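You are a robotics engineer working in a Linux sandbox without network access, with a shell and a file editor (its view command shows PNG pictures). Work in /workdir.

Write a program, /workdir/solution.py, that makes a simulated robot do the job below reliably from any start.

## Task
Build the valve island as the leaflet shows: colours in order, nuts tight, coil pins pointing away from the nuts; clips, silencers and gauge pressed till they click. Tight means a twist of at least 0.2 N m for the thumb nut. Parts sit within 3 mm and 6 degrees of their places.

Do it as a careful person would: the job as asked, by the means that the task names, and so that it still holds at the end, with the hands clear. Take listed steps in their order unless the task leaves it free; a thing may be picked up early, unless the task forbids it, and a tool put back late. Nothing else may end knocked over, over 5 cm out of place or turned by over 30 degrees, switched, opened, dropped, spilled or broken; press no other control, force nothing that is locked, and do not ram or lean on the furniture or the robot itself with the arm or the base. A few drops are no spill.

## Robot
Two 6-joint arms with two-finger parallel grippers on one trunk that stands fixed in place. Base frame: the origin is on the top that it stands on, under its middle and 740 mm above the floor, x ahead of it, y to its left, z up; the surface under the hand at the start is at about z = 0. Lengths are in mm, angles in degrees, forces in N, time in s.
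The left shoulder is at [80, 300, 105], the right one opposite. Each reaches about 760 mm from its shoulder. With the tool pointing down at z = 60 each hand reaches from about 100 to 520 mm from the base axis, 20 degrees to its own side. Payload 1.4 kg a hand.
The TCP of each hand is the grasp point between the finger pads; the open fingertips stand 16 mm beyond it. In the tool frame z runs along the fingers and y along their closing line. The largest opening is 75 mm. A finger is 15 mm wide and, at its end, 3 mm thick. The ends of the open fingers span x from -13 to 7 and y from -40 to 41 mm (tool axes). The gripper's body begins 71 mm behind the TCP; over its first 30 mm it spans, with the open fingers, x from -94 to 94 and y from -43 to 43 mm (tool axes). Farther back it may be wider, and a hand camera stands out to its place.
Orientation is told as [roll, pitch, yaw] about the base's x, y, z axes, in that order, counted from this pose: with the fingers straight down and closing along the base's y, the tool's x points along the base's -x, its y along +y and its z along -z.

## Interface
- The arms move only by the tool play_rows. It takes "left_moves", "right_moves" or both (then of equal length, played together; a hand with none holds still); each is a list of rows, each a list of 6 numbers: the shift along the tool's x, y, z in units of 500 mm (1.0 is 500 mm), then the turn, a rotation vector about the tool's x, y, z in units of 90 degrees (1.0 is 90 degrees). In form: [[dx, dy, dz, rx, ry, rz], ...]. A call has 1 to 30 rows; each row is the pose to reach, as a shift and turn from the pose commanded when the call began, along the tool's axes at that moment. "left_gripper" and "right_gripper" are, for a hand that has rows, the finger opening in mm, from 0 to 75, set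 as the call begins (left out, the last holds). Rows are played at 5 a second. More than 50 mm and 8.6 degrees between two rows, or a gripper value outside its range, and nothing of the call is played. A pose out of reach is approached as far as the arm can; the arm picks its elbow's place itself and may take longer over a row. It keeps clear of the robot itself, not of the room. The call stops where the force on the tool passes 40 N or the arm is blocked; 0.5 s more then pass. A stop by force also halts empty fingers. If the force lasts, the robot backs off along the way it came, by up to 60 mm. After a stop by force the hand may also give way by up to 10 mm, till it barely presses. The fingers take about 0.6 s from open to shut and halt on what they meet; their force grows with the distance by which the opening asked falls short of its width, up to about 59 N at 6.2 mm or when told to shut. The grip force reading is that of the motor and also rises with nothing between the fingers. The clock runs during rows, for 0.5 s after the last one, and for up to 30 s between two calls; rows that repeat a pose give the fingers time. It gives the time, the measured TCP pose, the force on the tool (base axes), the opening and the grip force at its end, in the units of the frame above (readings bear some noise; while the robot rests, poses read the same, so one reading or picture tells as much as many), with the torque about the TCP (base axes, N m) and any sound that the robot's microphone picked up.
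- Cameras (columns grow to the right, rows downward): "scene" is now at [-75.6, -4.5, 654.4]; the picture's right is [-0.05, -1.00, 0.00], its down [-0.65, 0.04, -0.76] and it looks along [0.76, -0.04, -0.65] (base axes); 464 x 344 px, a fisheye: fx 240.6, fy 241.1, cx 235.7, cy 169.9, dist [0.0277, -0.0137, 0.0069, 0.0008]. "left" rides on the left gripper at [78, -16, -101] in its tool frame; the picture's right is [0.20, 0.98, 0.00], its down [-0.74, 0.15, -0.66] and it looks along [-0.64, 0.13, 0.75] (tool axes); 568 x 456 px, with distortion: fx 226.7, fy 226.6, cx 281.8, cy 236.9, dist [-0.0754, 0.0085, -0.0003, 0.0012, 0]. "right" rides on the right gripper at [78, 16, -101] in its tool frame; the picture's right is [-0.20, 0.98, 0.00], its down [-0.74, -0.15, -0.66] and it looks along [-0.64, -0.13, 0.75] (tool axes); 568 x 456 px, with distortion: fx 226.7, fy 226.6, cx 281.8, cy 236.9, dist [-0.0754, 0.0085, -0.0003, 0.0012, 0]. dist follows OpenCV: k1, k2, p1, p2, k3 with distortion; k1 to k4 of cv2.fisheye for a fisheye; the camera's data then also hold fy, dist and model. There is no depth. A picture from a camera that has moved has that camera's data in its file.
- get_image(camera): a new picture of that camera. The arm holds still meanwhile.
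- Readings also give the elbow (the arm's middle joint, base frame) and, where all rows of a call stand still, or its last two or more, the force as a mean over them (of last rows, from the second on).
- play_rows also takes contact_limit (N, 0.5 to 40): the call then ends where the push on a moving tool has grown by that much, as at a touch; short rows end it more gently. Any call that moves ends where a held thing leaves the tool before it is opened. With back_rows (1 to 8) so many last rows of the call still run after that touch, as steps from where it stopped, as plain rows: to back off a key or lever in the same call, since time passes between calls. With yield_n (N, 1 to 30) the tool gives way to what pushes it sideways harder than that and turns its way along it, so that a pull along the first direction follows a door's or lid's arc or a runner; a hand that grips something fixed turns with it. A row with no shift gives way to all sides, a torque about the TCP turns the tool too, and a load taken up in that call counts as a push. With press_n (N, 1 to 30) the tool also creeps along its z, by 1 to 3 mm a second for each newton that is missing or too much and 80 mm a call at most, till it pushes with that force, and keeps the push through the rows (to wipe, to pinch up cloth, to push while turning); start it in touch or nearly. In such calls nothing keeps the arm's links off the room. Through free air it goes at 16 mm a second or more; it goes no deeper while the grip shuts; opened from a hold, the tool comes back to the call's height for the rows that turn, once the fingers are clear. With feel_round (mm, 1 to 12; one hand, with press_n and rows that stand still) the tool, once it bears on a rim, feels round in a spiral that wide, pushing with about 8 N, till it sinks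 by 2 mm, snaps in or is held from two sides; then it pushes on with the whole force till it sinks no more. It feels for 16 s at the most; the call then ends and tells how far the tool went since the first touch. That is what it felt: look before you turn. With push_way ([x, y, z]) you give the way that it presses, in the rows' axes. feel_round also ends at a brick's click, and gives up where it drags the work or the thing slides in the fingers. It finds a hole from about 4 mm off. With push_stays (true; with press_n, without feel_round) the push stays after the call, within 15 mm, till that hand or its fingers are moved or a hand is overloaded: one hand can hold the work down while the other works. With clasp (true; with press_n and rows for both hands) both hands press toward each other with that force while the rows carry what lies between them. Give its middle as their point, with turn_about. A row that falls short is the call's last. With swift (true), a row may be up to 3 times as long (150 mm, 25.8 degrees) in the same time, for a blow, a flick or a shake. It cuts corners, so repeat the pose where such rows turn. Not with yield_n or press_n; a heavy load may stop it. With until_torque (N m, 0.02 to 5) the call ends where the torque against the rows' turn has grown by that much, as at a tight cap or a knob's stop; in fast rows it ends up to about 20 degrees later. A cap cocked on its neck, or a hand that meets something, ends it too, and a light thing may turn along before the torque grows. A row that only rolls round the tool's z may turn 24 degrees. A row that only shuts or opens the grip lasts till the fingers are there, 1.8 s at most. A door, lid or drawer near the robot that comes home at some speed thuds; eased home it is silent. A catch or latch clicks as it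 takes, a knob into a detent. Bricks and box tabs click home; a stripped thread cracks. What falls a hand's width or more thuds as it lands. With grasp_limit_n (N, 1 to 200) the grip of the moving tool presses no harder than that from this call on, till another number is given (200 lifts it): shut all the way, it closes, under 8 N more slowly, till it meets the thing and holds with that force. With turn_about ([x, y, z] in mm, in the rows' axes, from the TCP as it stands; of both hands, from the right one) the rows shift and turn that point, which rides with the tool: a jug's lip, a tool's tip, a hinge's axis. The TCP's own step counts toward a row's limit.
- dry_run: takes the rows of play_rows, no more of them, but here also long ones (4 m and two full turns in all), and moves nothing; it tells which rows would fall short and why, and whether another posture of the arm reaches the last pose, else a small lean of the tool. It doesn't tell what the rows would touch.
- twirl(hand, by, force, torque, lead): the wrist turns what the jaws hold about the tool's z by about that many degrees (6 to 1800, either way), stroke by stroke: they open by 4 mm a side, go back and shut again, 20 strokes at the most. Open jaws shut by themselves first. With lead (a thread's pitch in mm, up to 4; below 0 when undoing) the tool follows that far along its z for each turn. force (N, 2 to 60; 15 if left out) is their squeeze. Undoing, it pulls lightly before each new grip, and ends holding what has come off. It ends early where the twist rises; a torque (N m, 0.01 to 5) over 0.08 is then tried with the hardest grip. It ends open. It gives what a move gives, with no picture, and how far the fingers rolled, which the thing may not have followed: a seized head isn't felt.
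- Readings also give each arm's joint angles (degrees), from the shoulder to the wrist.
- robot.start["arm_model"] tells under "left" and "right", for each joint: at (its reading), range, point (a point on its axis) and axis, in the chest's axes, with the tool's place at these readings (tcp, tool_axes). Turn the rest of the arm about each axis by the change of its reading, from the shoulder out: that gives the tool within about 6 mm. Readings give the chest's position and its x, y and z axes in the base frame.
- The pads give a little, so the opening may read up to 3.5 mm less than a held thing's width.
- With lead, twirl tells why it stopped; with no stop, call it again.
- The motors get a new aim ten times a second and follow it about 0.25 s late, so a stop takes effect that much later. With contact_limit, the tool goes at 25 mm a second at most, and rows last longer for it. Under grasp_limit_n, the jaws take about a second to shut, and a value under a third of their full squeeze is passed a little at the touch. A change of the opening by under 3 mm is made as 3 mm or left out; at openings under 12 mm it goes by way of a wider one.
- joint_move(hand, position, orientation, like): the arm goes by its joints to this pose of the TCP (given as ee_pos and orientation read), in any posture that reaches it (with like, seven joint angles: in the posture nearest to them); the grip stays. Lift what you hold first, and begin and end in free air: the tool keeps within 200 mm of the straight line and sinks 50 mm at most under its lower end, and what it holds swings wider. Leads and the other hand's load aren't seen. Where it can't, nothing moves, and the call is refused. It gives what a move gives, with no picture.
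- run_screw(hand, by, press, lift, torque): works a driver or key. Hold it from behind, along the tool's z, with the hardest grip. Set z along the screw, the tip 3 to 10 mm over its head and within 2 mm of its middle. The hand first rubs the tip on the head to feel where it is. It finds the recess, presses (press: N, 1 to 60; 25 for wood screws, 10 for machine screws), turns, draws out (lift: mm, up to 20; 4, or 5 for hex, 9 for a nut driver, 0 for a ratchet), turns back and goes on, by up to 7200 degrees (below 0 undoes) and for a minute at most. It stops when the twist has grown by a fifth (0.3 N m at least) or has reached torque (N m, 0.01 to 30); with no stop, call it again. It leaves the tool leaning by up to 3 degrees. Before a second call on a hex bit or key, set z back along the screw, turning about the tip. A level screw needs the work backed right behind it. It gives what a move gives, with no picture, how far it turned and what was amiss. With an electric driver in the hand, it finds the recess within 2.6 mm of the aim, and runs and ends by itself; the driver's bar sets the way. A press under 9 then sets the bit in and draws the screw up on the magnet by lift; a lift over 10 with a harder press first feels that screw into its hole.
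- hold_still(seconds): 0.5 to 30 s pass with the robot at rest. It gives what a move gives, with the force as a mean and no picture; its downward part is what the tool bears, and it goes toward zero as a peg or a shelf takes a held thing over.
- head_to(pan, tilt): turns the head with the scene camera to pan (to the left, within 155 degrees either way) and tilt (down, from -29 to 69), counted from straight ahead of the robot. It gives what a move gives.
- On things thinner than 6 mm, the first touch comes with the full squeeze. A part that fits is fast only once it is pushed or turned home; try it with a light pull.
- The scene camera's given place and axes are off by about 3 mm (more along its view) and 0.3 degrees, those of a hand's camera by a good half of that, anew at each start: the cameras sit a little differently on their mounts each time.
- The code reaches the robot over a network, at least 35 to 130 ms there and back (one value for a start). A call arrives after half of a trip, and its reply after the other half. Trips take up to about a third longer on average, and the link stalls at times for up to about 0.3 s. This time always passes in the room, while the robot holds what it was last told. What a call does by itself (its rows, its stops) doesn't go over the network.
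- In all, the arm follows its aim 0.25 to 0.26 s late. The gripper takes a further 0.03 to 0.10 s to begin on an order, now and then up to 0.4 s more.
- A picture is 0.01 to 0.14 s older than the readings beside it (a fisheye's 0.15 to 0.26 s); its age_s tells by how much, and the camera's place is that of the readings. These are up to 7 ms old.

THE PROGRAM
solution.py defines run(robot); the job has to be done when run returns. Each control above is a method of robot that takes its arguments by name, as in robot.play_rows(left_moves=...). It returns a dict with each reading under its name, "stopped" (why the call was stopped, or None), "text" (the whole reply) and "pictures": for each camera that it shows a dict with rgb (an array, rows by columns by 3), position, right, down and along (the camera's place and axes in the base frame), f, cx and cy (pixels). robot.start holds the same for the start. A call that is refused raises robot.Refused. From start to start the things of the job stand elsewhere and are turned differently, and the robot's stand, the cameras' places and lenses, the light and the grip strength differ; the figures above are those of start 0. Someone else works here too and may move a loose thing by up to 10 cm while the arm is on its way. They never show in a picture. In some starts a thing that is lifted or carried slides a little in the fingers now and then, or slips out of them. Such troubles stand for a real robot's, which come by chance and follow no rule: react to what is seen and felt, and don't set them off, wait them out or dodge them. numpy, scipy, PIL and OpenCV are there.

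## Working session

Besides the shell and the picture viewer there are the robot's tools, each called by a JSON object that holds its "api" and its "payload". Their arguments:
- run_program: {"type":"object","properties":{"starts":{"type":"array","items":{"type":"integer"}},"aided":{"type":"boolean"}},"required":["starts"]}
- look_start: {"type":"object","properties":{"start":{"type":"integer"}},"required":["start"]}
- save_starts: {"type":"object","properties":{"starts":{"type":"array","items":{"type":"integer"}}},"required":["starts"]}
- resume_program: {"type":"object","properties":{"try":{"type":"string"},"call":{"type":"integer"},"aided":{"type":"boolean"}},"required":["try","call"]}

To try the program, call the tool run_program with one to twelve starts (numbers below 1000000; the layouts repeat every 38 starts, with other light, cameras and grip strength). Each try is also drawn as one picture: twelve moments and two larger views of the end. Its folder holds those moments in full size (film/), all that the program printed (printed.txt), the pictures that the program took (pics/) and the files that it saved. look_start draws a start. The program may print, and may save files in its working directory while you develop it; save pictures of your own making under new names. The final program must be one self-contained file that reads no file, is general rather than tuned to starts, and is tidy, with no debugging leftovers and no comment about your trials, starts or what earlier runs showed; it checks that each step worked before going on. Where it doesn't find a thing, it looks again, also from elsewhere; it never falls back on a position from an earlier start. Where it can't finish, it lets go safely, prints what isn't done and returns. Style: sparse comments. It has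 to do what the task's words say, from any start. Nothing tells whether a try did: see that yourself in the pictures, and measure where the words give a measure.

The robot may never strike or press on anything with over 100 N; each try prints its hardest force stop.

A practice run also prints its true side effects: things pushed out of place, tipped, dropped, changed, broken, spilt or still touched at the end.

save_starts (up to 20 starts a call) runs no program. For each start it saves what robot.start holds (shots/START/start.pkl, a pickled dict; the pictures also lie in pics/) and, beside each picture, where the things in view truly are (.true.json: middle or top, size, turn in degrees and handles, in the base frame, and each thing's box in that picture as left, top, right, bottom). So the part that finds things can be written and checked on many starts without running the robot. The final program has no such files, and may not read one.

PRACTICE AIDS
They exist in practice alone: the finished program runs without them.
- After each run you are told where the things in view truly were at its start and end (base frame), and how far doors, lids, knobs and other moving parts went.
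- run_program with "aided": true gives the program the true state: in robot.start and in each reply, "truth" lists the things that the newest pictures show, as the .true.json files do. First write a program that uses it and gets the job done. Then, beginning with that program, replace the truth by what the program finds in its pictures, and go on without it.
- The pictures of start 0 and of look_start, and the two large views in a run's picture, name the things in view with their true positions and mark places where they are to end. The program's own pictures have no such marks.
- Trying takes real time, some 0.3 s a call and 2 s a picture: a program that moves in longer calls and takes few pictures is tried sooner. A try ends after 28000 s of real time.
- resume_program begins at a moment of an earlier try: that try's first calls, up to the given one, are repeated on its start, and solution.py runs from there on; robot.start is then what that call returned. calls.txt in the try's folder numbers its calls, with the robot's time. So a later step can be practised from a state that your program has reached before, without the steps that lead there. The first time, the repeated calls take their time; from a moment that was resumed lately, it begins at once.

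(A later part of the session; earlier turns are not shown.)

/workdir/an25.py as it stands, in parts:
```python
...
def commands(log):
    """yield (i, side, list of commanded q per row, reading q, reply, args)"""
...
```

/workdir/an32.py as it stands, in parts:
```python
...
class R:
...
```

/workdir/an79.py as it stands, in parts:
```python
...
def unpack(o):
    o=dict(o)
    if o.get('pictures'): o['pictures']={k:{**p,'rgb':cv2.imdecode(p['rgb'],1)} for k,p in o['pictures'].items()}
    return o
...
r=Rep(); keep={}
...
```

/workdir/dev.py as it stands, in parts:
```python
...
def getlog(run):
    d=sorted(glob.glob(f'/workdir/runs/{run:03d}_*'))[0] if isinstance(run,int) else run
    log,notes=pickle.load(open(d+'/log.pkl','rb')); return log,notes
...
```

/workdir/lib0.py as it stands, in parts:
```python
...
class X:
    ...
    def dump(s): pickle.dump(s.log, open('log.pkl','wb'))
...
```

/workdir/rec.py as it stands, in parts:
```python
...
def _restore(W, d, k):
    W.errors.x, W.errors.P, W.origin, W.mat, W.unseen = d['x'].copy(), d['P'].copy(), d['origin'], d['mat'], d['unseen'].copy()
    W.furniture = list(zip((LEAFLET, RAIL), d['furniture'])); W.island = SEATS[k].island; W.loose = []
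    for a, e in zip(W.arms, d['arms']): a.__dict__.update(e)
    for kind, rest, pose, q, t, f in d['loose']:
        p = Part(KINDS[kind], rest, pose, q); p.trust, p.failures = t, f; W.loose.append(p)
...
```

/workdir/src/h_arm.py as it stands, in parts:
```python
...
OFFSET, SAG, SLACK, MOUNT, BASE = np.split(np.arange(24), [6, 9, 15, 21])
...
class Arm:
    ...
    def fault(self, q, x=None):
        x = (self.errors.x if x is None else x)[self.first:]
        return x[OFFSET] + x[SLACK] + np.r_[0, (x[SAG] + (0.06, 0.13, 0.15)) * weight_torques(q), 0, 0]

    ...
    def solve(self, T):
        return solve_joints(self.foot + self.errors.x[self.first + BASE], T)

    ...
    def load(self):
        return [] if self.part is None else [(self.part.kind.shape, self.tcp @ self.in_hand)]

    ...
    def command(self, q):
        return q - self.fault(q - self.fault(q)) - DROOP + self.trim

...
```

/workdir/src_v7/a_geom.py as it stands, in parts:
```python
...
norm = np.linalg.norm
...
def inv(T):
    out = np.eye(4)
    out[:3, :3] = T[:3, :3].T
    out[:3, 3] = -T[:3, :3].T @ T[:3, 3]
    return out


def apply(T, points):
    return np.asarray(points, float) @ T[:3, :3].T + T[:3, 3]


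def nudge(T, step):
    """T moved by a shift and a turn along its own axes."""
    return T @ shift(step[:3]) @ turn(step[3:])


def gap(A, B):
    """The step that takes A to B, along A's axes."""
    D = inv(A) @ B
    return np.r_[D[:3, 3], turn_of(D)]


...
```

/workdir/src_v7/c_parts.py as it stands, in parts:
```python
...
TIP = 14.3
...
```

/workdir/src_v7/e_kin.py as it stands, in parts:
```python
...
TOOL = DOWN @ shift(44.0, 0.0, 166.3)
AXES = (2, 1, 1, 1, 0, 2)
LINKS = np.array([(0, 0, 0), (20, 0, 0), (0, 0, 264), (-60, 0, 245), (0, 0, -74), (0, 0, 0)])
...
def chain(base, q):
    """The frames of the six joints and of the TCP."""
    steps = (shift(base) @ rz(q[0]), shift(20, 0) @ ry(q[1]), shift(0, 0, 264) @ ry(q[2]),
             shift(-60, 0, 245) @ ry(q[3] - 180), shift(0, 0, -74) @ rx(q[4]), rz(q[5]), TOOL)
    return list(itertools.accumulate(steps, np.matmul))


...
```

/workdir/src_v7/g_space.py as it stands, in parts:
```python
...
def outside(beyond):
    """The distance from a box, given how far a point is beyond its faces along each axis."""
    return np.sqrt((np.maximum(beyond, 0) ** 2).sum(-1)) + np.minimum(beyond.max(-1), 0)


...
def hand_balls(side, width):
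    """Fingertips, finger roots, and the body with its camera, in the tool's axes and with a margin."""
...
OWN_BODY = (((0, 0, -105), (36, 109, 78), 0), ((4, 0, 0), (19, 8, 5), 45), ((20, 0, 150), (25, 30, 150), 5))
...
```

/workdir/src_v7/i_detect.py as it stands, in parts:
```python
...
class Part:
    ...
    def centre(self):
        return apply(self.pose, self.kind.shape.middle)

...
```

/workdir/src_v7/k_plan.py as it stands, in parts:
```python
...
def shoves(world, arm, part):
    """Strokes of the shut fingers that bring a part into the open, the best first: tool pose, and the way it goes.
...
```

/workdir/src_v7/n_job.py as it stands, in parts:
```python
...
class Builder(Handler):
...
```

View /workdir/runs/021_start88/film.png

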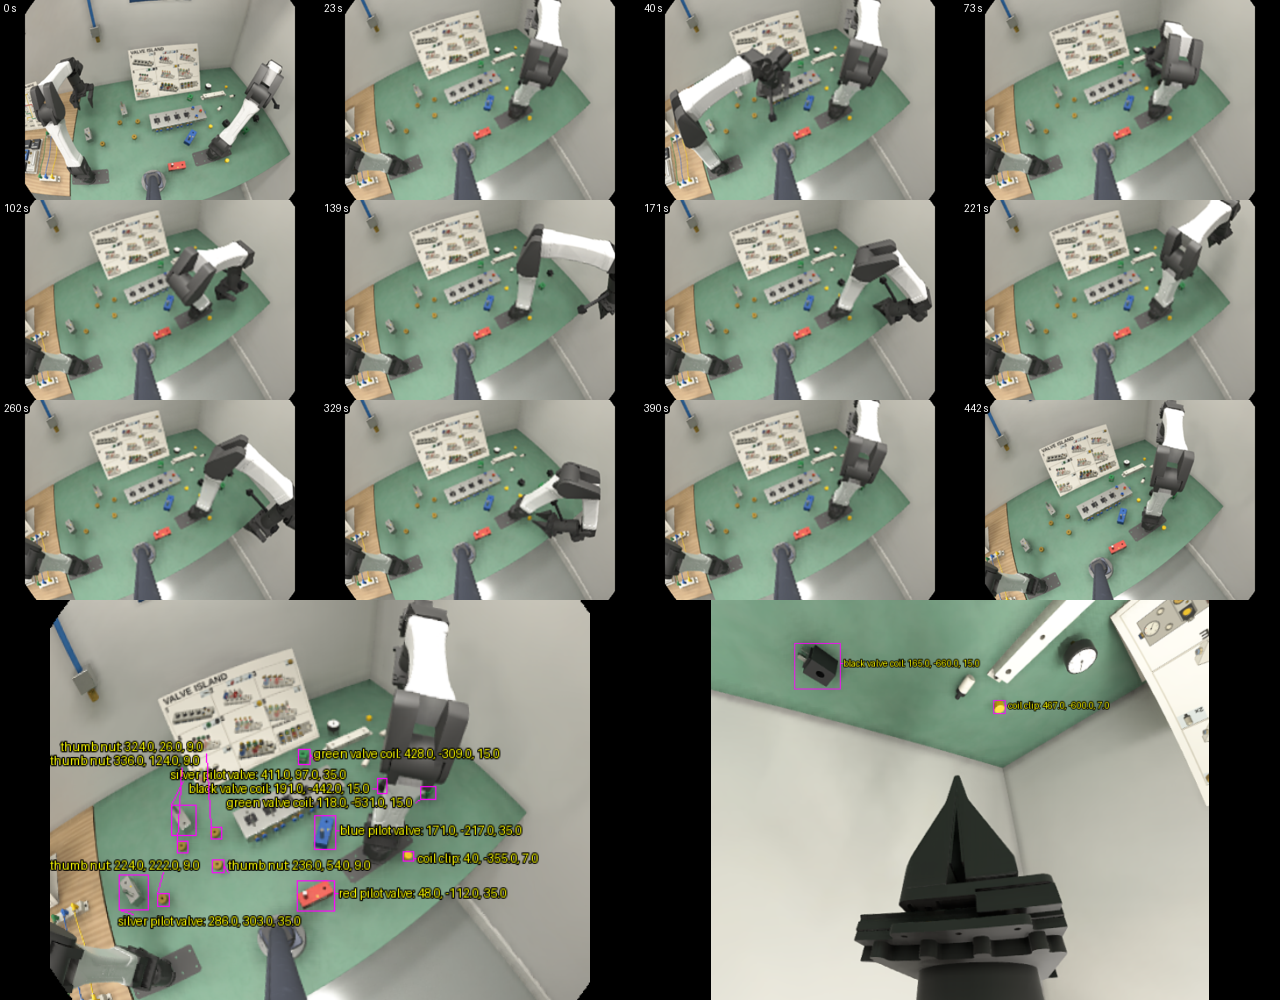

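```bash
cd /workdir && cat an77.py; cat an68.py | head -50
```

```text
from an25 import *
import glob,re
out=[]
for run in sorted(glob.glob('runs/0[12]*_start*')):
    try: log,notes=getlog(run)
    except Exception: continue
    for i,h,c,q,o,a in commands(log):
        c=np.array(c); t=[l for l in o['text'].splitlines() if 'out of reach' in l and h in l]
        m=re.search(r"row (\d+): the arm would meet ([^;]*); short by ([\d.]+)",t[0]) if t else None
        side=1 if h=='left' else -1; w=o[h+'_width']
        if not np.isfinite(c).all(): continue
        if m:
            k=int(m[1]); 
            if k<=len(c): out.append((1,side,c[k-1],w,float(m[3]),run,i,m[2]))
        elif not t and c[:,2].max()>122 and not o['stopped']:
            out+=[(0,side,x,w,0,run,i,'') for x in c if x[2]>122]
pickle.dump(out,open('guard.pkl','wb'))
for hit,side,q,w,s,run,i,what in out:
    if hit and q[2]>112: print(run[5:],i,side,q.round().astype(int),round(w),s,own_clearance(side,q[None],w).round(1),what[:16])
P=np.array([own_clearance(s,q[None],w)[0] for hit,s,q,w,*_ in out if not hit]); print(len(P),np.percentile(P,[0,1,5,20]))
from an65 import *
from replay import blockers
W,p,seat=case('126'); p.failures=2
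arm=W.arms[1]
plan=Plan(W,p,seat,ROUGH); c=plan.first_costs(0)
print(np.isfinite(c[1,0]).sum(),len(plan.openings), LOWEST,HIGHEST)
for i,j in np.argwhere(np.isfinite(c[1,0])):
    st=plan.stance((1,0,i,j)); qs=arm.solve(np.array([arm.over(st.tool,k*LIFT) for k in (0,.5,1)]))
    print(i,j,lean(st.tool),st.width,'%.1f'%c[1,0,i,j],plan.openings.get((1,0,i,j),'?'),qs[0].round(),qs[2].round(),arm.leeway(qs,st.width+7).round(1),[round(hand_clearance(arm,q,plan.rooms[1][0],st.width+7),1) for q in qs],blockers(W,p,arm,qs[2],st.width+7))
G,widths,_,proper,_=grips(p.kind); poses=np.array(spun(p.kind,p.pose,True)); T=(poses[:,None]@G).reshape(-1,4,4); w=np.tile(widths,len(poses))
q=arm.solve(T); r=arm.solve(arm.over(T,LIFT)); l=arm.leeway(q,27); lr=arm.leeway(r,27)
for i in np.argsort(-l)[:12]: print(lean(T[i]),w[i],q[i].round(),r[i].round(),l[i].round(1),lr[i].round(1),(T[i,2]@LOW_POINTS.T).round(1))
print('low ok')
ok=(T[:,2]@LOW_POINTS.T>LOW_MARGINS-[0,0,2,5,4]).all(1)
off=W.errors.x[24+OFFSET]
for i in np.argsort(-(l-99*~ok))[:12]: print(lean(T[i]),w[i],q[i].round(),r[i].round(),l[i].round(1),lr[i].round(1),own_clearance(-1,np.array([q[i],q[i]-off,r[i],r[i]-off]),27).round(1),(T[i,2]@LOW_POINTS.T).round(1),T[i,:3,2])
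print(p.pose, p.kind.holds)
```

```bash
cd /workdir && cat > an82.py <<'E'
from an25 import *
import re,glob
np.set_printoptions(precision=1,suppress=True,linewidth=200)
def parts(side,qs,opening):
    halves = [(x, y + opening / 2, z, 0) for x, y, z in ((6, 7.5, 0), (-7, 7.5, 0), (6, 26.5, -60), (-50, 26.5, -55))]
    halves = np.array(halves + [(-80, 46, -86, 15), (-20, 46, -86, 15)])
    balls = np.r_[halves, halves * (1, -1, 1, 1), [(90, -20, -128, 5), (66, -15, -112, 10), (-44, 0, -125, 38)]]
    qs, spots = qs * (side, 1, 1, 1, side, side) - (0, 0, 0, 180, 0, 0), apply(TOOL, balls[:, :3])
    gaps = []
    for k in range(5, -1, -1):
        turns = Rotation.from_rotvec(np.outer(-qs[:, k], np.eye(3)[AXES[k]]), degrees=True)
        spots = spots @ turns.as_matrix() + LINKS[k]
        for middle, half, rounding in OWN_BODY[k:k + 1]:
            gaps.append(outside(np.abs(spots - middle) - half) - rounding - balls[:, 3])
    return np.array(gaps)[:,0]
for run in sorted(glob.glob('runs/02[01]_start*')):
    log,notes=getlog(run)
    for i,h,c,q,o,a in commands(log):
        t=o['text']
        if "robot's body" in t:
            m=re.findall(r"row (\d+): the arm would meet the robot's body; short by ([\d.]+) mm and ([\d.]+)",t)
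            s=1 if h=='left' else -1
            k=int(m[0][0]); w=o[h+'_width']
            g=parts(s,c[k:k+1],w); g0=parts(s,c[k-1:k],w); gr=parts(s,q[None],w)
            print(run[5:],i,h[0],m[:1],'w',round(w),c[k].round(),'tcp',chain(np.array([60,300*s,105]),c[k])[6][:3,3].round(),'cmd',g.min(1),g.argmin(1),'prev',g0.min(1))
E
python an82.py; python - <<'E'
import pickle
log,_=pickle.load(open('/workdir/runs/021_start88/log.pkl','rb')); print(log[43][2]['text'])
E
```

```text
020_start202 48 r [('5', '3.0', '0.0')] w 54 [-148.    3.  137.   72.    4.  -32.] tcp [  11. -372.   37.] cmd [11.4 13.5  6. ] [2 2 6] prev [18.7 14.8 12.8]
020_start202 59 r [('5', '4.0', '0.0')] w 54 [-148.    3.  137.   72.    4.  -32.] tcp [  11. -372.   37.] cmd [11.1 13.2  5.8] [2 2 6] prev [18.5 15.1 12.7]
020_start90 39 l [('7', '5.0', '1.0')] w 54 [-77.  12. 119.  53. -36. -99.] tcp [62.  5. 14.] cmd [148.9 163.  121.3] [10 11 11] prev [148.4 163.3 121.9]
021_start126 44 r [('3', '6.0', '0.0')] w 0 [-146.    1.  135.   78.   22.   59.] tcp [   5. -371.   47.] cmd [26.1 29.  13.1] [13  8  6] prev [28.1 28.4 15.5]
021_start126 70 r [('3', '5.0', '0.0')] w 0 [-136.    6.  132.   80.   15.   55.] tcp [   4. -365.   49.] cmd [31.6 25.6 12.8] [8 6 7] prev [35.1 24.4 15.4]
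021_start126 80 r [('7', '7.0', '1.0')] w 0 [-140.   21.  129.   78.   13.   31.] tcp [   7. -363.   37.] cmd [ 9.2 32.2 10.6] [12  6  6] prev [ 9.4 35.6  5.7]
021_start126 90 r [('4', '11.0', '0.0')] w 0 [-138.   13.  131.   78.   14.   43.] tcp [   6. -365.   41.] cmd [20.2 30.6 11.9] [13  6  6] prev [22.6 29.9 14.7]
021_start202 44 r [('2', '5.0', '0.0')] w 0 [-145.    0.  133.   80.   22.   59.] tcp [   4. -374.   56.] cmd [27.5 27.  13.9] [13  6  6] prev [29.1 26.5 15.8]
021_start202 53 r [('4', '13.0', '0.0')] w 0 [-140.   20.  130.   78.   14.   33.] tcp [   7. -364.   35.] cmd [12.2 34.2 10.9] [12  6  6] prev [14.4 34.2 15.4]
021_start202 63 r [('3', '7.0', '0.0')] w 0 [-140.   20.  128.   80.   14.   33.] tcp [   3. -370.   43.] cmd [13.9 33.7 14.6] [12  6  6] prev [16.4 35.4 19.3]
021_start202 81 r [('3', '10.0', '0.0')] w 0 [-146.   21.  128.   80.    4.  -28.] tcp [   5. -376.   45.] cmd [37.5 34.  12.9] [0 0 6] prev [34.6 34.  18.8]
021_start50 44 r [('2', '9.0', '0.0')] w 0 [-144.    1.  133.   79.   22.   59.] tcp [   5. -375.   52.] cmd [26.9 28.7 12.8] [13  6  6] prev [29.1 27.8 15.3]
021_start50 53 r [('3', '4.0', '0.0')] w 0 [-139.   20.  128.   80.   14.   33.] tcp [   3. -372.   42.] cmd [14.3 35.4 14.7] [12  6  6] prev [17.  37.2 20. ]
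021_start50 59 r [('5', '5.0', '0.0')] w 54 [-148.    8.  135.   73.    5.  -30.] tcp [  11. -375.   35.] cmd [19.1 21.1  5.5] [2 2 6] prev [25.1 18.4 13.4]
021_start50 71 r [('3', '6.0', '0.0')] w 0 [-136.   13.  130.   80.   15.   43.] tcp [   5. -371.   47.] cmd [22.3 30.3 12.9] [13  6  6] prev [24.7 30.3 15.4]
021_start50 76 r [('1', '5.0', '0.0')] w 0 [-134.    5.  128.   84.   16.   54.] tcp [   4. -376.   65.] cmd [32.  24.6 12.7] [6 6 7] prev [26.1 23.5 12.2]
021_start50 85 r [('2', '4.0', '0.0')] w 0 [-148.   18.  127.   82.    2.  -45.] tcp [   1. -381.   51.] cmd [36.7 36.7 18.1] [0 0 0] prev [34.5 36.7 23.8]
021_start50 90 r [('1', '3.0', '0.0')] w 0 [-143.   -0.  131.   82.   23.   58.] tcp [   4. -381.   63.] cmd [28.2 28.5 14.4] [13  6  6] prev [27.6 28.4 13.3]
021_start50 95 r [('3', '7.0', '0.0')] w 0 [-139.   20.  128.   80.   14.   33.] tcp [   3. -371.   42.] cmd [14.3 34.9 14.6] [12  6  6] prev [16.8 36.5 18.9]
021_start50 105 r [('3', '7.0', '1.0')] w 0 [-146.    5.  133.   78.   20.   47.] tcp [   4. -371.   47.] cmd [15.2 30.5 13.3] [13  6  6] prev [17.9 30.3 17. ]
021_start50 118 r [('3', '9.0', '0.0')] w 0 [-127.   20.  128.   80.    9.   38.] tcp [   6. -371.   42.] cmd [26.  33.6 10.9] [13  6  7] prev [28.9 34.6 14. ]
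021_start88 43 r [('1', '8.0', '1.0')] w 0 [-144.    0.  131.   82.   23.   58.] tcp [   4. -379.   62.] cmd [27.9 27.9 14.3] [13  6  6] prev [27.6 28.  14. ]
021_start88 52 r [('3', '4.0', '0.0')] w 0 [-140.   20.  128.   80.   14.   33.] tcp [   3. -371.   43.] cmd [13.9 34.4 14.4] [12  6  6] prev [16.5 35.9 19.1]
021_start88 70 r [('3', '9.0', '0.0')] w 0 [-136.   13.  130.   80.   15.   43.] tcp [   5. -371.   47.] cmd [22.  30.3 12.9] [13  6  6] prev [24.6 30.6 15.7]
021_start88 76 r [('5', '10.0', '1.0')] w 54 [-148.    3.  137.   71.    4.  -33.] tcp [  13. -374.   36.] cmd [10.3 12.2  5.3] [2 2 6] prev [16.9 14.8 13. ]
021_start88 92 r [('3', '12.0', '1.0')] w 0 [-148.   19.  129.   80.    2.  -46.] tcp [   7. -379.   43.] cmd [39.8 36.6 11.8] [0 0 0] prev [36.4 36.5 17. ]
021_start88 98 r [('4', '3.0', '0.0')] w 54 [-148.    3.  137.   71.    4.  -32.] tcp [  11. -373.   36.] cmd [11.9 13.9  6.6] [2 2 6] prev [18.6 16.  12.9]
021_start88 110 r [('3', '9.0', '0.0')] w 0 [-139.   20.  128.   80.   14.   33.] tcp [   4. -372.   43.] cmd [13.4 34.4 13.8] [12  6  6] prev [15.7 35.5 17.8]
021_start88 116 r [('4', '4.0', '1.0')] w 40 [-148.   -2.  136.   74.    3.  -35.] tcp [   7. -374.   47.] cmd [13.8 15.6 11.6] [2 2 0] prev [16.9 15.5 15. ]
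021_start88 128 r [('1', '5.0', '0.0')] w 0 [-134.    5.  129.   84.   16.   54.] tcp [   4. -375.   65.] cmd [31.6 23.9 13.3] [6 6 7] prev [25.8 23.1 12.8]
021_start88 132 r [('18', '5.0', '2.0')] w 40 [-147.   19.  126.   81.   10.   -6.] tcp [   0. -378.   57.] cmd [14.8 26.7 10. ] [12  0  6] prev [20.6 28.1 21.2]
021_start88 138 r [('3', '7.0', '1.0')] w 0 [-146.    5.  133.   77.   20.   47.] tcp [   5. -370.   47.] cmd [14.4 30.2 12.8] [13  6  6] prev [17.1 30.1 16.5]
021_start88 142 r [('17', '5.0', '2.0')] w 40 [-147.   19.  126.   81.   10.   -6.] tcp [   0. -378.   57.] cmd [14.8 26.7 10. ] [12  0  6] prev [20.6 28.1 21.2]
021_start88 149 r [('1', '8.0', '1.0')] w 0 [-144.   -3.  133.   84.   25.   72.] tcp [   8. -380.   64.] cmd [26.1 25.3  9.6] [11  6  7] prev [29.8 24.3 10. ]
021_start88 153 r [('19', '6.0', '2.0')] w 40 [-147.   19.  126.   81.   10.   -6.] tcp [   0. -378.   57.] cmd [14.8 26.7 10. ] [12  0  6] prev [20.6 28.1 21.2]
021_start88 167 r [('3', '9.0', '0.0')] w 0 [-127.   20.  128.   80.    9.   38.] tcp [   6. -371.   42.] cmd [25.6 33.4 10.7] [13  6  7] prev [28.3 34.  13.6]
021_start88 172 r [('2', '8.0', '0.0')] w 0 [-144.    0.  133.   80.   23.   58.] tcp [   5. -376.   55.] cmd [26.5 28.5 12.8] [13  6  6] prev [28.2 28.1 14.8]
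time: 113.3
left_ee_pos: [272.6, 512.8, 280.5]
left_orientation: [-1.3, -38.6, 45.2]
left_force: [1.7, 0.7, -1.4]
left_wrist_torque: [0.11, -0.03, 0.1]
left_width: 75.0
left_gripper_force: 0.1
left_joint angles: [-45.9, -10.9, 0.0, 83.2, 69.1, 88.3, -0.6]
left_elbow: [38.9, 278.8, 363.9]
right_ee_pos: [4.9, -384.7, 73.7]
right_orientation: [39.5, 0.2, -93.5]
right_force: [-0.4, -0.5, 3.3]
right_wrist_torque: [0.11, -0.15, -0.06]
right_width: 0.0
right_gripper_force: 35.6
right_joint angles: [-143.1, -1.2, 0.0, 129.5, 84.0, 65.8, -56.6]
right_elbow: [49.1, -309.1, 368.9]
right hand out of reach, approached as far as the arm can: row 1 (row 1: the arm would meet the robot's body; short by 8.0 mm and 1.0 degrees)
right joints allow a turn about the tool's z of: [30.0, -40.0]
chest position: [-0.1, -0.1, 105.0]
chest axes: [[1.0, 0.0, 0.0], [0.0, 1.0, 0.0], [0.0, 0.0, 1.0]]
head pan, tilt: [-28.0, 60.0]
```

```bash
cd /workdir && grep -n "^TIP\|TIP =" src/*.py | head -3; grep -n "COIL_CLIP *=" -A8 src/c_parts.py; grep -n "def solids" -A22 src/j_world.py; cat > an83.py <<'E'
from an25 import *
import re,glob
np.set_printoptions(precision=1,suppress=True,linewidth=220)
rows=[]
for run in sorted(glob.glob('runs/0[12]*_start*')):
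    try: log,notes=getlog(run)
    except Exception: continue
    for i,h,c,q,o,a in commands(log):
        t=o['text']; s=1 if h=='left' else -1; w=o[h+'_width']; foot=np.array([60,300*s,105.])
        if not np.isfinite(c).all(): continue
        m=re.findall(r"row (\d+): the arm would meet the robot's body; short by ([\d.]+) mm and ([\d.]+)",t)
        if m:
            k=int(m[0][0]); A,B=chain(foot,c[k-1])[6],chain(foot,c[k])[6]; g=gap(A,B); L=norm(g[:3])
            rows.append((1,s,nudge(A,g*max(0,1-float(m[0][1])/L)),w,run[5:],i,c[k],chain(foot,c[-1])[6],B)); ok=c[1:k]
        elif 'out of reach' in t or o['stopped']: continue
        else: ok=c[1:]
        for x in ok:
            if x[2]>118: rows.append((0,s,chain(foot,x)[6],w,run[5:],i,x,None,None))
pickle.dump(rows,open('guard2.pkl','wb'))
def dist(s,T,w):
    P=np.concatenate([apply(T,b[:,:3]) for b in hand_balls(s,round(w))[:2]]); d=outside(np.abs(P-(60,300*s,0))-(36,109,78)); k=d.argmin(); return d[k],P[k],apply(inv(T),P[k])
for hit,s,T,w,run,i,q,E,B in rows:
    if hit and q[2]>118:
        d=dist(s,T,w); print(run,i,round(w),'at stop %.1f'%d[0],d[1],d[2],'row %.1f'%dist(s,B,w)[0],'end %.1f'%dist(s,E,w)[0],'tip end',apply(E,(0,0,TIP)))
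P=sorted([(round(dist(s,T,w)[0],1),run,i,round(w),dist(s,T,w)[1].round().tolist(),dist(s,T,w)[2].round().tolist()) for hit,s,T,w,run,i,*_ in rows if not hit])
for p in P[:40]: print(p)
E
python an83.py
```

```text
src/c_parts.py:127:TIP = 14.3
91:COIL_CLIP = Kind('clip', CLIP, YELLOW, True, [rx(0), ry(90), rx(180)], 1,
92-                 [((0, 0, 9), EY, 20, 10), ((0, 0, 4), EY, 20, 11)])
93-PLUG_SILENCER = Kind('silencer', SILENCER, WHITE, True, [ry(90), rx(0), rx(180)], 1,
94-                     [((0, 0, 33), EY, 17.6, 10.5), ((0, 0, 23.5), EZ, 47, 10.5)])
95-PLUG_GAUGE = Kind('gauge', GAUGE, DARK, True, [rx(0), ry(90), rx(180), ry(54)], 2, [((0, 0, 33), EY, 42, 8)])
96-KINDS = [*VALVES.values(), *COILS.values(), THUMB_NUT, COIL_CLIP, PLUG_SILENCER, PLUG_GAUGE]
97-
98-
99-class Seat:
43:    def solids(self, without=(), island=None):
44-        (_, far), (right, left) = self.mat
45-        bounds = [slab((far, far + 200), (-1500, 1500), (0, 900)), slab((-500, far), (right - 200, right), (0, 900)),
46-                  slab((150, far), (left, left + 700), (0, 110)), post((-8, 0, 0), (-33, 0, 330), 54)]
47-        bodies = [(island or self.island, self.manifold), *self.bodies()[1:]]
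48-        bodies += [part.body for part in self.loose if part not in without]
49-        return bounds + [solid for body in bodies for solid in hull(*body)]
50-
51-    def room_for(self, arm, island=None):
52-        return Room(self.solids(island=island) + arm_solids(arm.other.frames(arm.other.q)))
53-
54-    def screens(self, view):
55-        """The known bodies that may hide things in a view."""
56-        bodies = self.bodies()
57-        for arm in self.arms:
58-            if arm is view.arm:
59-                bodies += [(finger_screen(round(arm.width)), arm.tcp)] + arm.load()
60-            else:
61-                bodies += arm_screens(arm.side, arm.frames(arm.q), arm.width)
62-        return bodies
63-
64-    def scene(self, pan=None, tilt=None):
65-        reply = self.robot.start
011_start0 444 67 at stop 38.0 [ 129.9 -333.3   95.2] [  6.3 -46.8 -26. ] row 25.7 end 26.2 tip end [ 170.1 -338.1   43. ]
011_start0 467 67 at stop 12.8 [ 108.8 -342.9   70.2] [  6.3 -58.7 -55.3] row 15.0 end 15.0 tip end [ 169.5 -329.3    3.8]
011_start1 112 45 at stop -10.4 [ 85.6 202.5  66.9] [ -9.9 -26.   10.5] row -13.3 end -12.5 tip end [ 87.3 176.1  45.6]
011_start1 114 45 at stop -13.7 [ 80.  204.7  63. ] [ -8.5 -28.1  -0.9] row -13.8 end -18.6 tip end [ 82.5 174.4   8.1]
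011_start1 115 45 at stop -17.9 [ 75.9 208.9  52.3] [ -9.5 -35.8 -26. ] row -21.7 end -21.4 tip end [ 79.7 175.7   4.2]
011_start1 116 45 at stop -21.2 [ 69.9 212.2  56.5] [-16.7 -38.9 -33.3] row -22.3 end -21.7 tip end [ 77.1 175.8   2.7]
011_start1 121 45 at stop -4.1 [ 91.9 197.1  73.8] [ -9.9 -26.   10.5] row -10.6 end -10.9 tip end [ 88.  173.8  45.5]
011_start1 123 45 at stop -11.9 [ 82.5 202.9  62.6] [ -8.5 -28.1  -0.9] row -12.9 end -18.9 tip end [ 82.8 175.3   7.7]
011_start1 124 45 at stop -18.9 [ 76.9 209.9  52. ] [ -9.5 -35.8 -26. ] row -22.6 end -22.2 tip end [ 81.1 176.8   3.8]
011_start1 125 45 at stop -21.1 [ 71.  213.1  56.9] [-16.7 -38.9 -33.3] row -23.0 end -22.8 tip end [ 79.2 177.2   2. ]
011_start1 130 45 at stop 18.8 [109.9 198.6  90.6] [ -9.9 -22.5  10.5] row 1.8 end -10.9 tip end [ 87.9 173.8  45.7]
011_start1 132 45 at stop -16.0 [ 78.4 207.   59.8] [ -5.4 -31.7 -16.2] row -17.5 end -18.7 tip end [ 82.9 175.3   8. ]
011_start1 133 45 at stop -18.7 [ 75.6 212.3  59.3] [-16.7 -38.9 -33.3] row -18.9 end -22.2 tip end [ 80.1 176.7   4. ]
011_start1 134 45 at stop -22.2 [ 73.2 213.3  55.8] [-16.7 -38.9 -33.3] row -19.9 end -23.3 tip end [ 77.3 178.2   1.2]
011_start1 139 45 at stop -3.1 [ 90.5 194.7  74.9] [-13.1 -22.5   6.7] row -10.4 end -11.5 tip end [ 86.1 174.3  45.9]
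011_start1 141 45 at stop -14.1 [ 80.6 205.1  62.8] [ -9.6 -30.1 -12.4] row -15.7 end -18.5 tip end [ 83.2 175.1   8.3]
011_start1 142 45 at stop -18.5 [ 75.8 212.3  59.5] [-16.7 -38.9 -33.3] row -18.8 end -22.0 tip end [ 81.  176.6   4.4]
011_start1 143 45 at stop -21.9 [ 73.8 213.2  56.1] [-16.7 -38.9 -33.3] row -19.9 end -23.3 tip end [ 78.8 178.1   1.5]
011_start1 150 45 at stop -17.3 [ 78.7 209.5  59.9] [ -9.1 -33.3 -20. ] row -20.1 end -19.1 tip end [ 84.6 176.2   7.9]
011_start1 151 45 at stop -19.1 [ 74.3 210.1  52.5] [-17.4 -35.8 -26. ] row -19.1 end -21.4 tip end [ 81.8 177.6   4. ]
011_start1 152 45 at stop -21.4 [ 74.6 213.9  55.8] [-16.7 -38.9 -33.3] row -20.6 end -23.7 tip end [ 79.  179.1   1.1]
011_start1 166 45 at stop -0.0 [ 93.5 196.5  78. ] [-13.1 -22.5   6.7] row -11.7 end -11.4 tip end [ 86.2 174.6  45.7]
011_start1 168 45 at stop -13.8 [ 79.1 204.8  63.6] [ -9.6 -30.1 -12.4] row -15.7 end -18.8 tip end [ 82.6 175.1   7.8]
011_start1 169 45 at stop -18.8 [ 75.4 212.2  59.2] [-16.7 -38.9 -33.3] row -18.7 end -22.1 tip end [ 79.8 176.5   3.9]
011_start1 170 45 at stop -22.1 [ 73.1 213.1  55.6] [-16.7 -38.9 -33.3] row -20.0 end -23.1 tip end [ 77.1 178.    1. ]
011_start1 175 45 at stop -9.3 [ 84.7 200.4  68.7] [-12.6 -27.4   2.9] row -11.6 end -11.2 tip end [ 87.2 174.1  45.5]
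011_start1 177 45 at stop -13.3 [ 81.8 204.3  63.3] [ -9.6 -30.1 -12.4] row -16.0 end -18.5 tip end [ 82.6 175.2   8.9]
011_start1 178 45 at stop -18.6 [ 72.  209.6  53.5] [-17.4 -35.8 -26. ] row -19.0 end -21.5 tip end [ 79.9 176.6   4.9]
011_start1 179 45 at stop -21.5 [ 73.  213.4  56.5] [-16.7 -38.9 -33.3] row -20.0 end -23.3 tip end [ 77.1 177.9   2.2]
011_start1 188 45 at stop -22.5 [ 72.2 213.5  54.1] [-16.7 -38.9 -33.3] row -23.1 end -22.7 tip end [ 78.5 177.2   2. ]
013_start6 1296 40 at stop 114.4 [106.3 -77.5  87.8] [  6.3  45.2 -70. ] row 113.6 end 116.2 tip end [115.4 -21.1   8.7]
013_start6 1368 16 at stop 86.2 [ 182.2 -311.2   64.3] [  6.3  33.2 -70. ] row 80.1 end 80.0 tip end [ 235.5 -291.4   -6.7]
013_start6 1370 34 at stop 75.4 [ 171.4 -303.7   61.7] [  6.3  42.2 -70. ] row 63.4 end 82.3 tip end [ 231.9 -294.    27.9]
016_start12 415 52 at stop 32.1 [ 127.9 -245.8   81.6] [  6.3 -30.2   6.7] row 36.1 end 46.2 tip end [ 166.  -266.    42.2]
017_start116 114 44 at stop -2.1 [ 77.3 406.9  60.1] [ 6.3 22.  14.3] row -2.3 end -3.3 tip end [102.9 394.6  56.6]
017_start126 634 42 at stop 14.2 [ 110.2 -373.7   53.7] [ 6.3 23.8 14.3] row 19.0 end 24.3 tip end [ 134.  -379.8   39.5]
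017_start126 855 0 at stop 5.0 [  19.  -386.6   58.6] [ 6.3  2.8 14.3] row -1.1 end 0.1 tip end [  20.8 -385.6   51. ]
017_start132 650 0 at stop 40.5 [ 136.5 -356.2   41.7] [ 6.3 -2.8 14.3] row 27.9 end 9.5 tip end [ 107.8 -335.4   37.9]
017_start132 663 0 at stop 41.9 [ 137.9 -358.9   41.5] [ 6.3 -2.8 14.3] row 28.5 end 8.6 tip end [ 106.9 -335.9   37.6]
017_start132 676 0 at stop 41.8 [ 137.8 -359.1   41.6] [ 6.3 -2.9 14.3] row 28.5 end 8.6 tip end [ 106.9 -336.2   37.7]
017_start132 689 0 at stop 42.5 [ 138.5 -359.4   41.5] [ 6.3 -2.8 14.3] row 28.3 end 10.0 tip end [ 108.4 -337.3   37.5]
017_start132 702 0 at stop 41.8 [ 137.8 -359.1   41.6] [ 6.3 -2.9 14.3] row 28.4 end 8.5 tip end [ 106.9 -336.1   37.7]
017_start132 715 0 at stop 41.8 [ 137.8 -359.1   41.5] [ 6.3 -2.9 14.3] row 28.5 end 8.6 tip end [ 106.9 -336.1   37.6]
017_start132 728 0 at stop 42.1 [ 138.1 -359.4   41.7] [ 6.3 -2.8 14.3] row 28.8 end 8.9 tip end [ 107.2 -336.4   37.7]
017_start132 741 0 at stop 40.4 [ 136.4 -357.8   41.4] [ 6.3 -2.8 14.3] row 28.6 end 8.7 tip end [ 107.  -336.1   37.6]
018_start202 693 0 at stop -1.0 [  25.  -372.9   24.4] [ 6.3  2.8 14.3] row -1.0 end -1.3 tip end [  22.2 -344.7    9.4]
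018_start202 734 54 at stop 1.2 [  22.8 -400.7   27.1] [ 6.3 29.9 14.3] row -1.3 end 0.3 tip end [  17.  -369.2   16.5]
018_start204 737 42 at stop 129.6 [108.3  64.  100.8] [  6.3 -46.2 -70. ] row 128.2 end 129.5 tip end [56.6 -2.8 47. ]
018_start204 775 42 at stop 138.4 [ 90.9 -57.7 115.2] [  6.3  46.2 -70. ] row 146.9 end 146.9 tip end [47.4 22.4 45. ]
018_start204 789 42 at stop 103.0 [142.4  99.1  69. ] [-92.   46.2 -70. ] row 102.7 end 105.1 tip end [60.5 -0.6 44.6]
018_start204 801 42 at stop 123.5 [ 89.2  71.4 108.5] [  6.3 -46.2 -70. ] row 121.5 end 121.6 tip end [56.5 -0.9 48.3]
020_start202 48 54 at stop 0.7 [  23.3 -398.9   23.9] [ 6.3 29.8 14.3] row -0.9 end -0.0 tip end [  16.9 -367.3   17.5]
020_start202 59 54 at stop 1.0 [  23.  -398.8   24.1] [ 6.3 29.8 14.3] row -1.1 end 0.2 tip end [  16.8 -367.    16.8]
020_start90 39 54 at stop 129.1 [106.   62.3  69.4] [  6.3 -52.2 -70. ] row 128.7 end 131.5 tip end [61.   0.2 12. ]
021_start126 44 0 at stop 9.1 [  14.9 -367.6   43.5] [ 6.3  2.9 14.3] row 7.6 end 0.8 tip end [  20.5 -367.1   16.4]
021_start126 70 0 at stop 9.2 [  14.8 -370.1   43.2] [-6.6  2.9 14.3] row 7.8 end 1.0 tip end [  20.1 -358.3   18.8]
021_start126 80 0 at stop 1.0 [  23.  -352.5   27.4] [ 6.3  2.8 14.3] row 3.6 end -0.3 tip end [  21.2 -361.    23.1]
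021_start126 90 0 at stop 9.0 [  15.  -361.4   42. ] [ 6.3  2.8 14.3] row 6.2 end 0.3 tip end [  21.2 -358.    20.1]
021_start202 44 0 at stop 9.3 [  14.7 -370.1   50.9] [ 6.3  2.9 14.3] row 8.3 end 0.8 tip end [  20.7 -365.8   16.2]
021_start202 53 0 at stop 8.6 [  15.4 -361.8   38.1] [ 6.3  2.8 14.3] row 4.1 end -0.5 tip end [  21.4 -361.1   22.6]
021_start202 63 0 at stop 10.7 [  13.3 -366.    43.6] [ 6.3  2.8 14.3] row 7.8 end -1.2 tip end [  22.1 -360.3   23. ]
021_start202 81 0 at stop 10.0 [  14.  -375.7   46.4] [ 6.3  2.9 14.3] row 4.2 end -2.2 tip end [  21.  -364.    22.9]
021_start50 44 0 at stop 9.3 [  14.7 -372.1   51.2] [ 6.3  2.9 14.3] row 7.3 end 0.8 tip end [  20.6 -367.3   16.5]
021_start50 53 0 at stop 9.7 [  14.3 -365.8   40.2] [ 6.3  2.8 14.3] row 7.9 end -1.4 tip end [  22.3 -361.9   22.3]
021_start50 59 54 at stop 0.5 [  23.5 -401.8   24.4] [ 6.3 29.9 14.3] row -2.1 end -0.4 tip end [  16.4 -369.9   15.7]
021_start50 71 0 at stop 8.9 [  15.1 -365.2   45.8] [ 6.3  2.8 14.3] row 7.3 end 1.0 tip end [  20.5 -361.5   18.7]
021_start50 76 0 at stop 7.5 [  16.5 -381.5   59.3] [-6.6  2.9 14.3] row 7.7 end 0.4 tip end [  20.5 -360.    17.5]
021_start50 85 0 at stop 11.3 [  12.7 -376.3   48.9] [ 6.3 -2.8 14.3] row 8.9 end -2.2 tip end [  21.3 -366.6   21.3]
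021_start50 90 0 at stop 8.7 [  15.3 -376.4   56.6] [ 6.3  2.9 14.3] row 9.0 end -0.3 tip end [  21.8 -367.7   15.5]
021_start50 95 0 at stop 10.7 [  13.3 -367.3   43. ] [ 6.3  2.8 14.3] row 7.8 end -1.0 tip end [  21.9 -361.5   22.1]
021_start50 105 0 at stop 9.9 [  14.1 -368.2   44.6] [ 6.3  2.8 14.3] row 7.4 end 0.8 tip end [  19.7 -364.4   17.6]
021_start50 118 0 at stop 9.6 [  14.4 -375.2   37. ] [-6.6  2.8 14.3] row 6.8 end 1.9 tip end [  19.  -360.7   21.3]
021_start88 43 0 at stop 8.6 [  15.4 -377.2   59.7] [ 6.3  2.9 14.3] row 8.8 end -0.0 tip end [  21.5 -367.6   16.3]
021_start88 52 0 at stop 9.3 [  14.7 -365.    41. ] [ 6.3  2.8 14.3] row 7.6 end -0.2 tip end [  21.1 -362.9   22.1]
021_start88 70 0 at stop 10.0 [  14.  -366.9   48.1] [ 6.3  2.9 14.3] row 7.3 end 0.2 tip end [  21.3 -360.8   19.1]
021_start88 76 54 at stop 3.3 [  20.7 -402.3   28.3] [ 6.3 29.8 14.3] row -1.8 end 0.3 tip end [  17.2 -369.3   15.9]
021_start88 92 0 at stop 7.8 [  16.2 -376.8   46.2] [ 6.3 -2.9 14.3] row 2.5 end -3.3 tip end [  22.3 -366.4   21.8]
021_start88 98 54 at stop 1.1 [  22.9 -400.2   22.1] [ 6.3 29.9 14.3] row -0.3 end -0.4 tip end [  17.6 -367.7   15.5]
021_start88 110 0 at stop 10.4 [  13.6 -368.5   45.2] [ 6.3  2.8 14.3] row 7.0 end -0.8 tip end [  21.7 -362.7   22.5]
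021_start88 116 40 at stop 7.9 [  16.1 -349.5   45.6] [  6.3 -22.9  14.3] row 5.4 end 1.2 tip end [  16.3 -368.8   15.7]
021_start88 128 0 at stop 8.0 [  16.  -380.3   59. ] [-6.6  2.9 14.3] row 8.2 end 0.8 tip end [  20.2 -359.6   18. ]
021_start88 132 40 at stop 5.0 [  19.  -391.2   54.9] [ 6.3 22.8 14.3] row 1.6 end 14.2 tip end [  -2.5 -379.8   48.8]
021_start88 138 0 at stop 9.3 [  14.7 -368.    44.3] [ 6.3  2.8 14.3] row 6.8 end 0.1 tip end [  20.4 -364.2   18.2]
021_start88 142 40 at stop 5.0 [  19.  -391.2   54.9] [ 6.3 22.8 14.3] row 1.6 end 14.2 tip end [  -2.5 -379.8   48.8]
021_start88 149 0 at stop 3.6 [  20.4 -390.    63.4] [-6.6  2.9 14.3] row 3.9 end -0.2 tip end [  21.4 -374.2   17.2]
021_start88 153 40 at stop 5.7 [  18.3 -390.7   55.3] [ 6.3 22.8 14.3] row 1.6 end 14.2 tip end [  -2.5 -379.8   48.8]
021_start88 167 0 at stop 9.1 [  14.9 -375.1   37.4] [-6.6  2.8 14.3] row 6.5 end 0.7 tip end [  20.2 -359.4   21.3]
021_start88 172 0 at stop 9.0 [  15.  -373.5   52.5] [ 6.3  2.8 14.3] row 7.3 end -0.3 tip end [  21.8 -367.9   15.8]
(np.float64(-22.1), '011_start1', 187, 45, [69.0, 213.0, 53.0], [-24.0, -39.0, -33.0])
(np.float64(-22.1), '011_start1', 187, 45, [69.0, 213.0, 53.0], [-24.0, -39.0, -33.0])
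(np.float64(-21.9), '011_start1', 187, 45, [68.0, 213.0, 55.0], [-24.0, -39.0, -33.0])
(np.float64(-21.9), '011_start1', 187, 45, [68.0, 213.0, 55.0], [-24.0, -39.0, -33.0])
(np.float64(-21.8), '011_start1', 186, 45, [74.0, 213.0, 53.0], [-17.0, -39.0, -33.0])
(np.float64(-21.7), '011_start1', 186, 45, [74.0, 213.0, 55.0], [-17.0, -39.0, -33.0])
(np.float64(-21.4), '011_start1', 187, 45, [75.0, 213.0, 56.0], [-17.0, -39.0, -33.0])
(np.float64(-21.2), '011_start1', 186, 45, [71.0, 212.0, 57.0], [-24.0, -39.0, -33.0])
(np.float64(-21.2), '011_start1', 186, 45, [71.0, 212.0, 57.0], [-24.0, -39.0, -33.0])
(np.float64(-20.4), '011_start1', 135, 45, [75.0, 211.0, 54.0], [-22.0, -30.0, -12.0])
(np.float64(-20.0), '011_start1', 116, 45, [76.0, 212.0, 58.0], [-9.0, -39.0, -33.0])
(np.float64(-20.0), '011_start1', 116, 45, [76.0, 212.0, 58.0], [-9.0, -39.0, -33.0])
(np.float64(-19.4), '011_start1', 125, 45, [75.0, 210.0, 50.0], [-10.0, -36.0, -26.0])
(np.float64(-19.4), '011_start1', 125, 45, [75.0, 210.0, 50.0], [-10.0, -36.0, -26.0])
(np.float64(-19.3), '011_start1', 186, 45, [70.0, 212.0, 59.0], [-24.0, -39.0, -33.0])
(np.float64(-19.3), '011_start1', 186, 45, [70.0, 212.0, 59.0], [-24.0, -39.0, -33.0])
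(np.float64(-19.2), '011_start1', 188, 45, [75.0, 210.0, 50.0], [-10.0, -36.0, -26.0])
(np.float64(-19.2), '011_start1', 188, 45, [75.0, 210.0, 50.0], [-10.0, -36.0, -26.0])
(np.float64(-18.9), '011_start1', 124, 45, [77.0, 210.0, 52.0], [-10.0, -36.0, -26.0])
(np.float64(-18.9), '011_start1', 124, 45, [77.0, 210.0, 52.0], [-10.0, -36.0, -26.0])
(np.float64(-18.4), '011_start1', 186, 45, [71.0, 209.0, 58.0], [-17.0, -36.0, -26.0])
(np.float64(-18.3), '011_start1', 187, 45, [71.0, 209.0, 53.0], [-17.0, -36.0, -26.0])
(np.float64(-18.3), '011_start1', 187, 45, [71.0, 209.0, 53.0], [-17.0, -36.0, -26.0])
(np.float64(-18.2), '011_start1', 187, 45, [78.0, 209.0, 53.0], [-10.0, -36.0, -26.0])
(np.float64(-18.2), '011_start1', 187, 45, [78.0, 209.0, 53.0], [-10.0, -36.0, -26.0])
(np.float64(-18.1), '011_start1', 186, 45, [77.0, 212.0, 60.0], [-17.0, -39.0, -33.0])
(np.float64(-17.9), '011_start1', 115, 45, [76.0, 209.0, 52.0], [-10.0, -36.0, -26.0])
(np.float64(-17.9), '011_start1', 115, 45, [76.0, 209.0, 52.0], [-10.0, -36.0, -26.0])
(np.float64(-17.4), '011_start1', 144, 45, [77.0, 208.0, 59.0], [-21.0, -33.0, -20.0])
(np.float64(-17.4), '011_start1', 186, 45, [73.0, 208.0, 56.0], [-17.0, -36.0, -26.0])
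(np.float64(-17.4), '011_start1', 186, 45, [73.0, 208.0, 56.0], [-17.0, -36.0, -26.0])
(np.float64(-17.3), '011_start1', 150, 45, [79.0, 209.0, 60.0], [-9.0, -33.0, -20.0])
(np.float64(-17.0), '011_start1', 186, 45, [72.0, 208.0, 58.0], [-17.0, -36.0, -26.0])
(np.float64(-17.0), '011_start1', 186, 45, [72.0, 208.0, 58.0], [-17.0, -36.0, -26.0])
(np.float64(-16.8), '011_start1', 150, 45, [78.0, 208.0, 61.0], [-9.0, -32.0, -16.0])
(np.float64(-16.7), '011_start1', 153, 45, [78.0, 208.0, 55.0], [-21.0, -33.0, -20.0])
(np.float64(-16.2), '011_start1', 150, 45, [79.0, 208.0, 62.0], [-9.0, -32.0, -16.0])
(np.float64(-16.0), '011_start1', 132, 45, [78.0, 207.0, 60.0], [-5.0, -32.0, -16.0])
(np.float64(-15.8), '011_start1', 132, 45, [80.0, 207.0, 62.0], [-5.0, -32.0, -16.0])
(np.float64(-15.7), '011_start1', 132, 45, [80.0, 207.0, 59.0], [-16.0, -27.0, 3.0])
```

```bash
cd /workdir && (for n in 88 50 126; do python an79.py 021_start$n 44 2>&1 | tail -3 & done; wait) ; cat > an84.py <<'E'
from replay import *
from an32 import _restore
np.set_printoptions(precision=1,suppress=True,linewidth=200)
for run in ('021_start88','021_start50','021_start126'):
    log,notes=pickle.load(open('runs/'+run+'/log.pkl','rb')); r=R(); r.start=unpack(log[0][2]); W=Builder(r)
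    S=pickle.load(open('snap_'+run+'.pkl','rb')); _restore(W,S[max(S)],0)
    p=min(W.loose,key=lambda p:norm(p.centre[:2]-(4,-355))); a=W.arms[1]
    print(run,p.centre,'off',W.errors.x[24+OFFSET],'base',W.errors.x[24+BASE],'sag',W.errors.x[24+SAG])
    for T,s in itertools.islice(shoves(W,a,p),2):
        q=a.solve(T); print(' stroke',s,'tip',apply(T,(0,0,TIP)),'z',T[:3,2],q,'fault',a.fault(q),'cmd tip',apply(chain(a.foot,a.command(q))[6],(0,0,TIP)))
E
python an84.py; grep -n "^CLIP" -A4 src/c_parts.py
```

```text
41 take [   4.9 -357.4    6.4] 2 0 inf None
45 take [   4.9 -357.4    6.4] 3 0 inf None
end
40 take [   6.5 -359.5    6.3] 2 0 inf None
44 take [   6.5 -359.5    6.3] 3 0 inf None
end
40 take [   5.6 -352.1    6.2] 2 0 inf None
45 take [ 135.5 -384.1    6.7] 0 2 17.8 ('right', np.int64(42), array([-34., -24., 148.,  56.,   0.,  46.]))
end
021_start88 [   6.5 -359.5    6.3] off [ 0.6 -0.4 -0.4 -1.8 -3.2  1.5] base [-6.4  2.   0.7] sag [-0.  -0.1  0.1]
 stroke [-15.8 -58.9   0. ] tip [   3.4 -359.5    9.8] z [ 0.6 -0.  -0.8] [-146.     0.9  139.4   70.7   19.2   61.4] fault [ 0.6 -0.2 -0.2 -2.  -3.2  1.5] cmd tip [  21.3 -365.7   16.2]
 stroke [-15.8 -58.9   0. ] tip [   3.4 -353.4   10.9] z [ 0.6  0.1 -0.8] [-141.6    5.8  137.4   71.3   14.8   52.9] fault [ 0.6 -0.2 -0.2 -2.1 -3.2  1.5] cmd tip [  21.7 -358.9   17.4]
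021_start50 [   4.9 -357.4    6.4] off [ 0.2 -0.4 -0.5 -1.8 -3.3  1.4] base [-6.7  3.7  0.4] sag [-0.  -0.1  0.1]
 stroke [-15.8 -58.9   0. ] tip [   1.7 -357.4    9.9] z [ 0.6 -0.  -0.8] [-146.3    1.1  139.2   70.9   19.    61.7] fault [ 0.2 -0.2 -0.3 -2.  -3.3  1.4] cmd tip [  20.8 -365.6   16.3]
 stroke [-15.8 -58.9   0. ] tip [   1.7 -351.3   11. ] z [ 0.6  0.1 -0.8] [-141.9    5.9  137.1   71.5   14.6   53.2] fault [ 0.2 -0.2 -0.3 -2.  -3.3  1.4] cmd tip [  21.2 -358.7   17.5]
021_start126 [   5.6 -352.1    6.2] off [ 1.3 -0.4 -0.5 -1.8 -3.3  1.4] base [-6.5  8.8  0.3] sag [-0.  -0.1  0.1]
 stroke [-15.8 -58.9   0. ] tip [   2.4 -352.1    9.6] z [ 0.6 -0.  -0.8] [-146.3    1.   139.3   70.8   19.    61.6] fault [ 1.3 -0.2 -0.3 -2.  -3.3  1.4] cmd tip [  20.1 -364.8   16.4]
 stroke [-15.8 -58.9   0. ] tip [   2.4 -346.    10.7] z [ 0.6  0.1 -0.8] [-141.8    5.9  137.3   71.4   14.6   53.2] fault [ 1.3 -0.1 -0.3 -2.1 -3.3  1.4] cmd tip [  20.6 -357.9   17.7]
45:CLIP = Shape([rod((0, 0, 0), 13.3, 10, YELLOW), rod((0, 0, 0), 0.1, 5, HOLE, -EZ)], 1.5)
46-SILENCER = Shape([rod((0, 0, 0), 13.2, 4, DARK), rod((0, 0, 13.2), 7.3, 9, DARK), rod((0, 0, 20.5), 26.5, 8.8, WHITE)],
47-                 1.5)
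48-GAUGE = Shape([rod((0, 0, 0), 14, 3, BRASS), rod((0, 0, 14), 11, 7, BRASS), rod((0, 0, 25), 18.4, 21, DARK),
49-               rod((0, 0, 43.5), 0.1, 18.7, WHITE)], 1.8)
```

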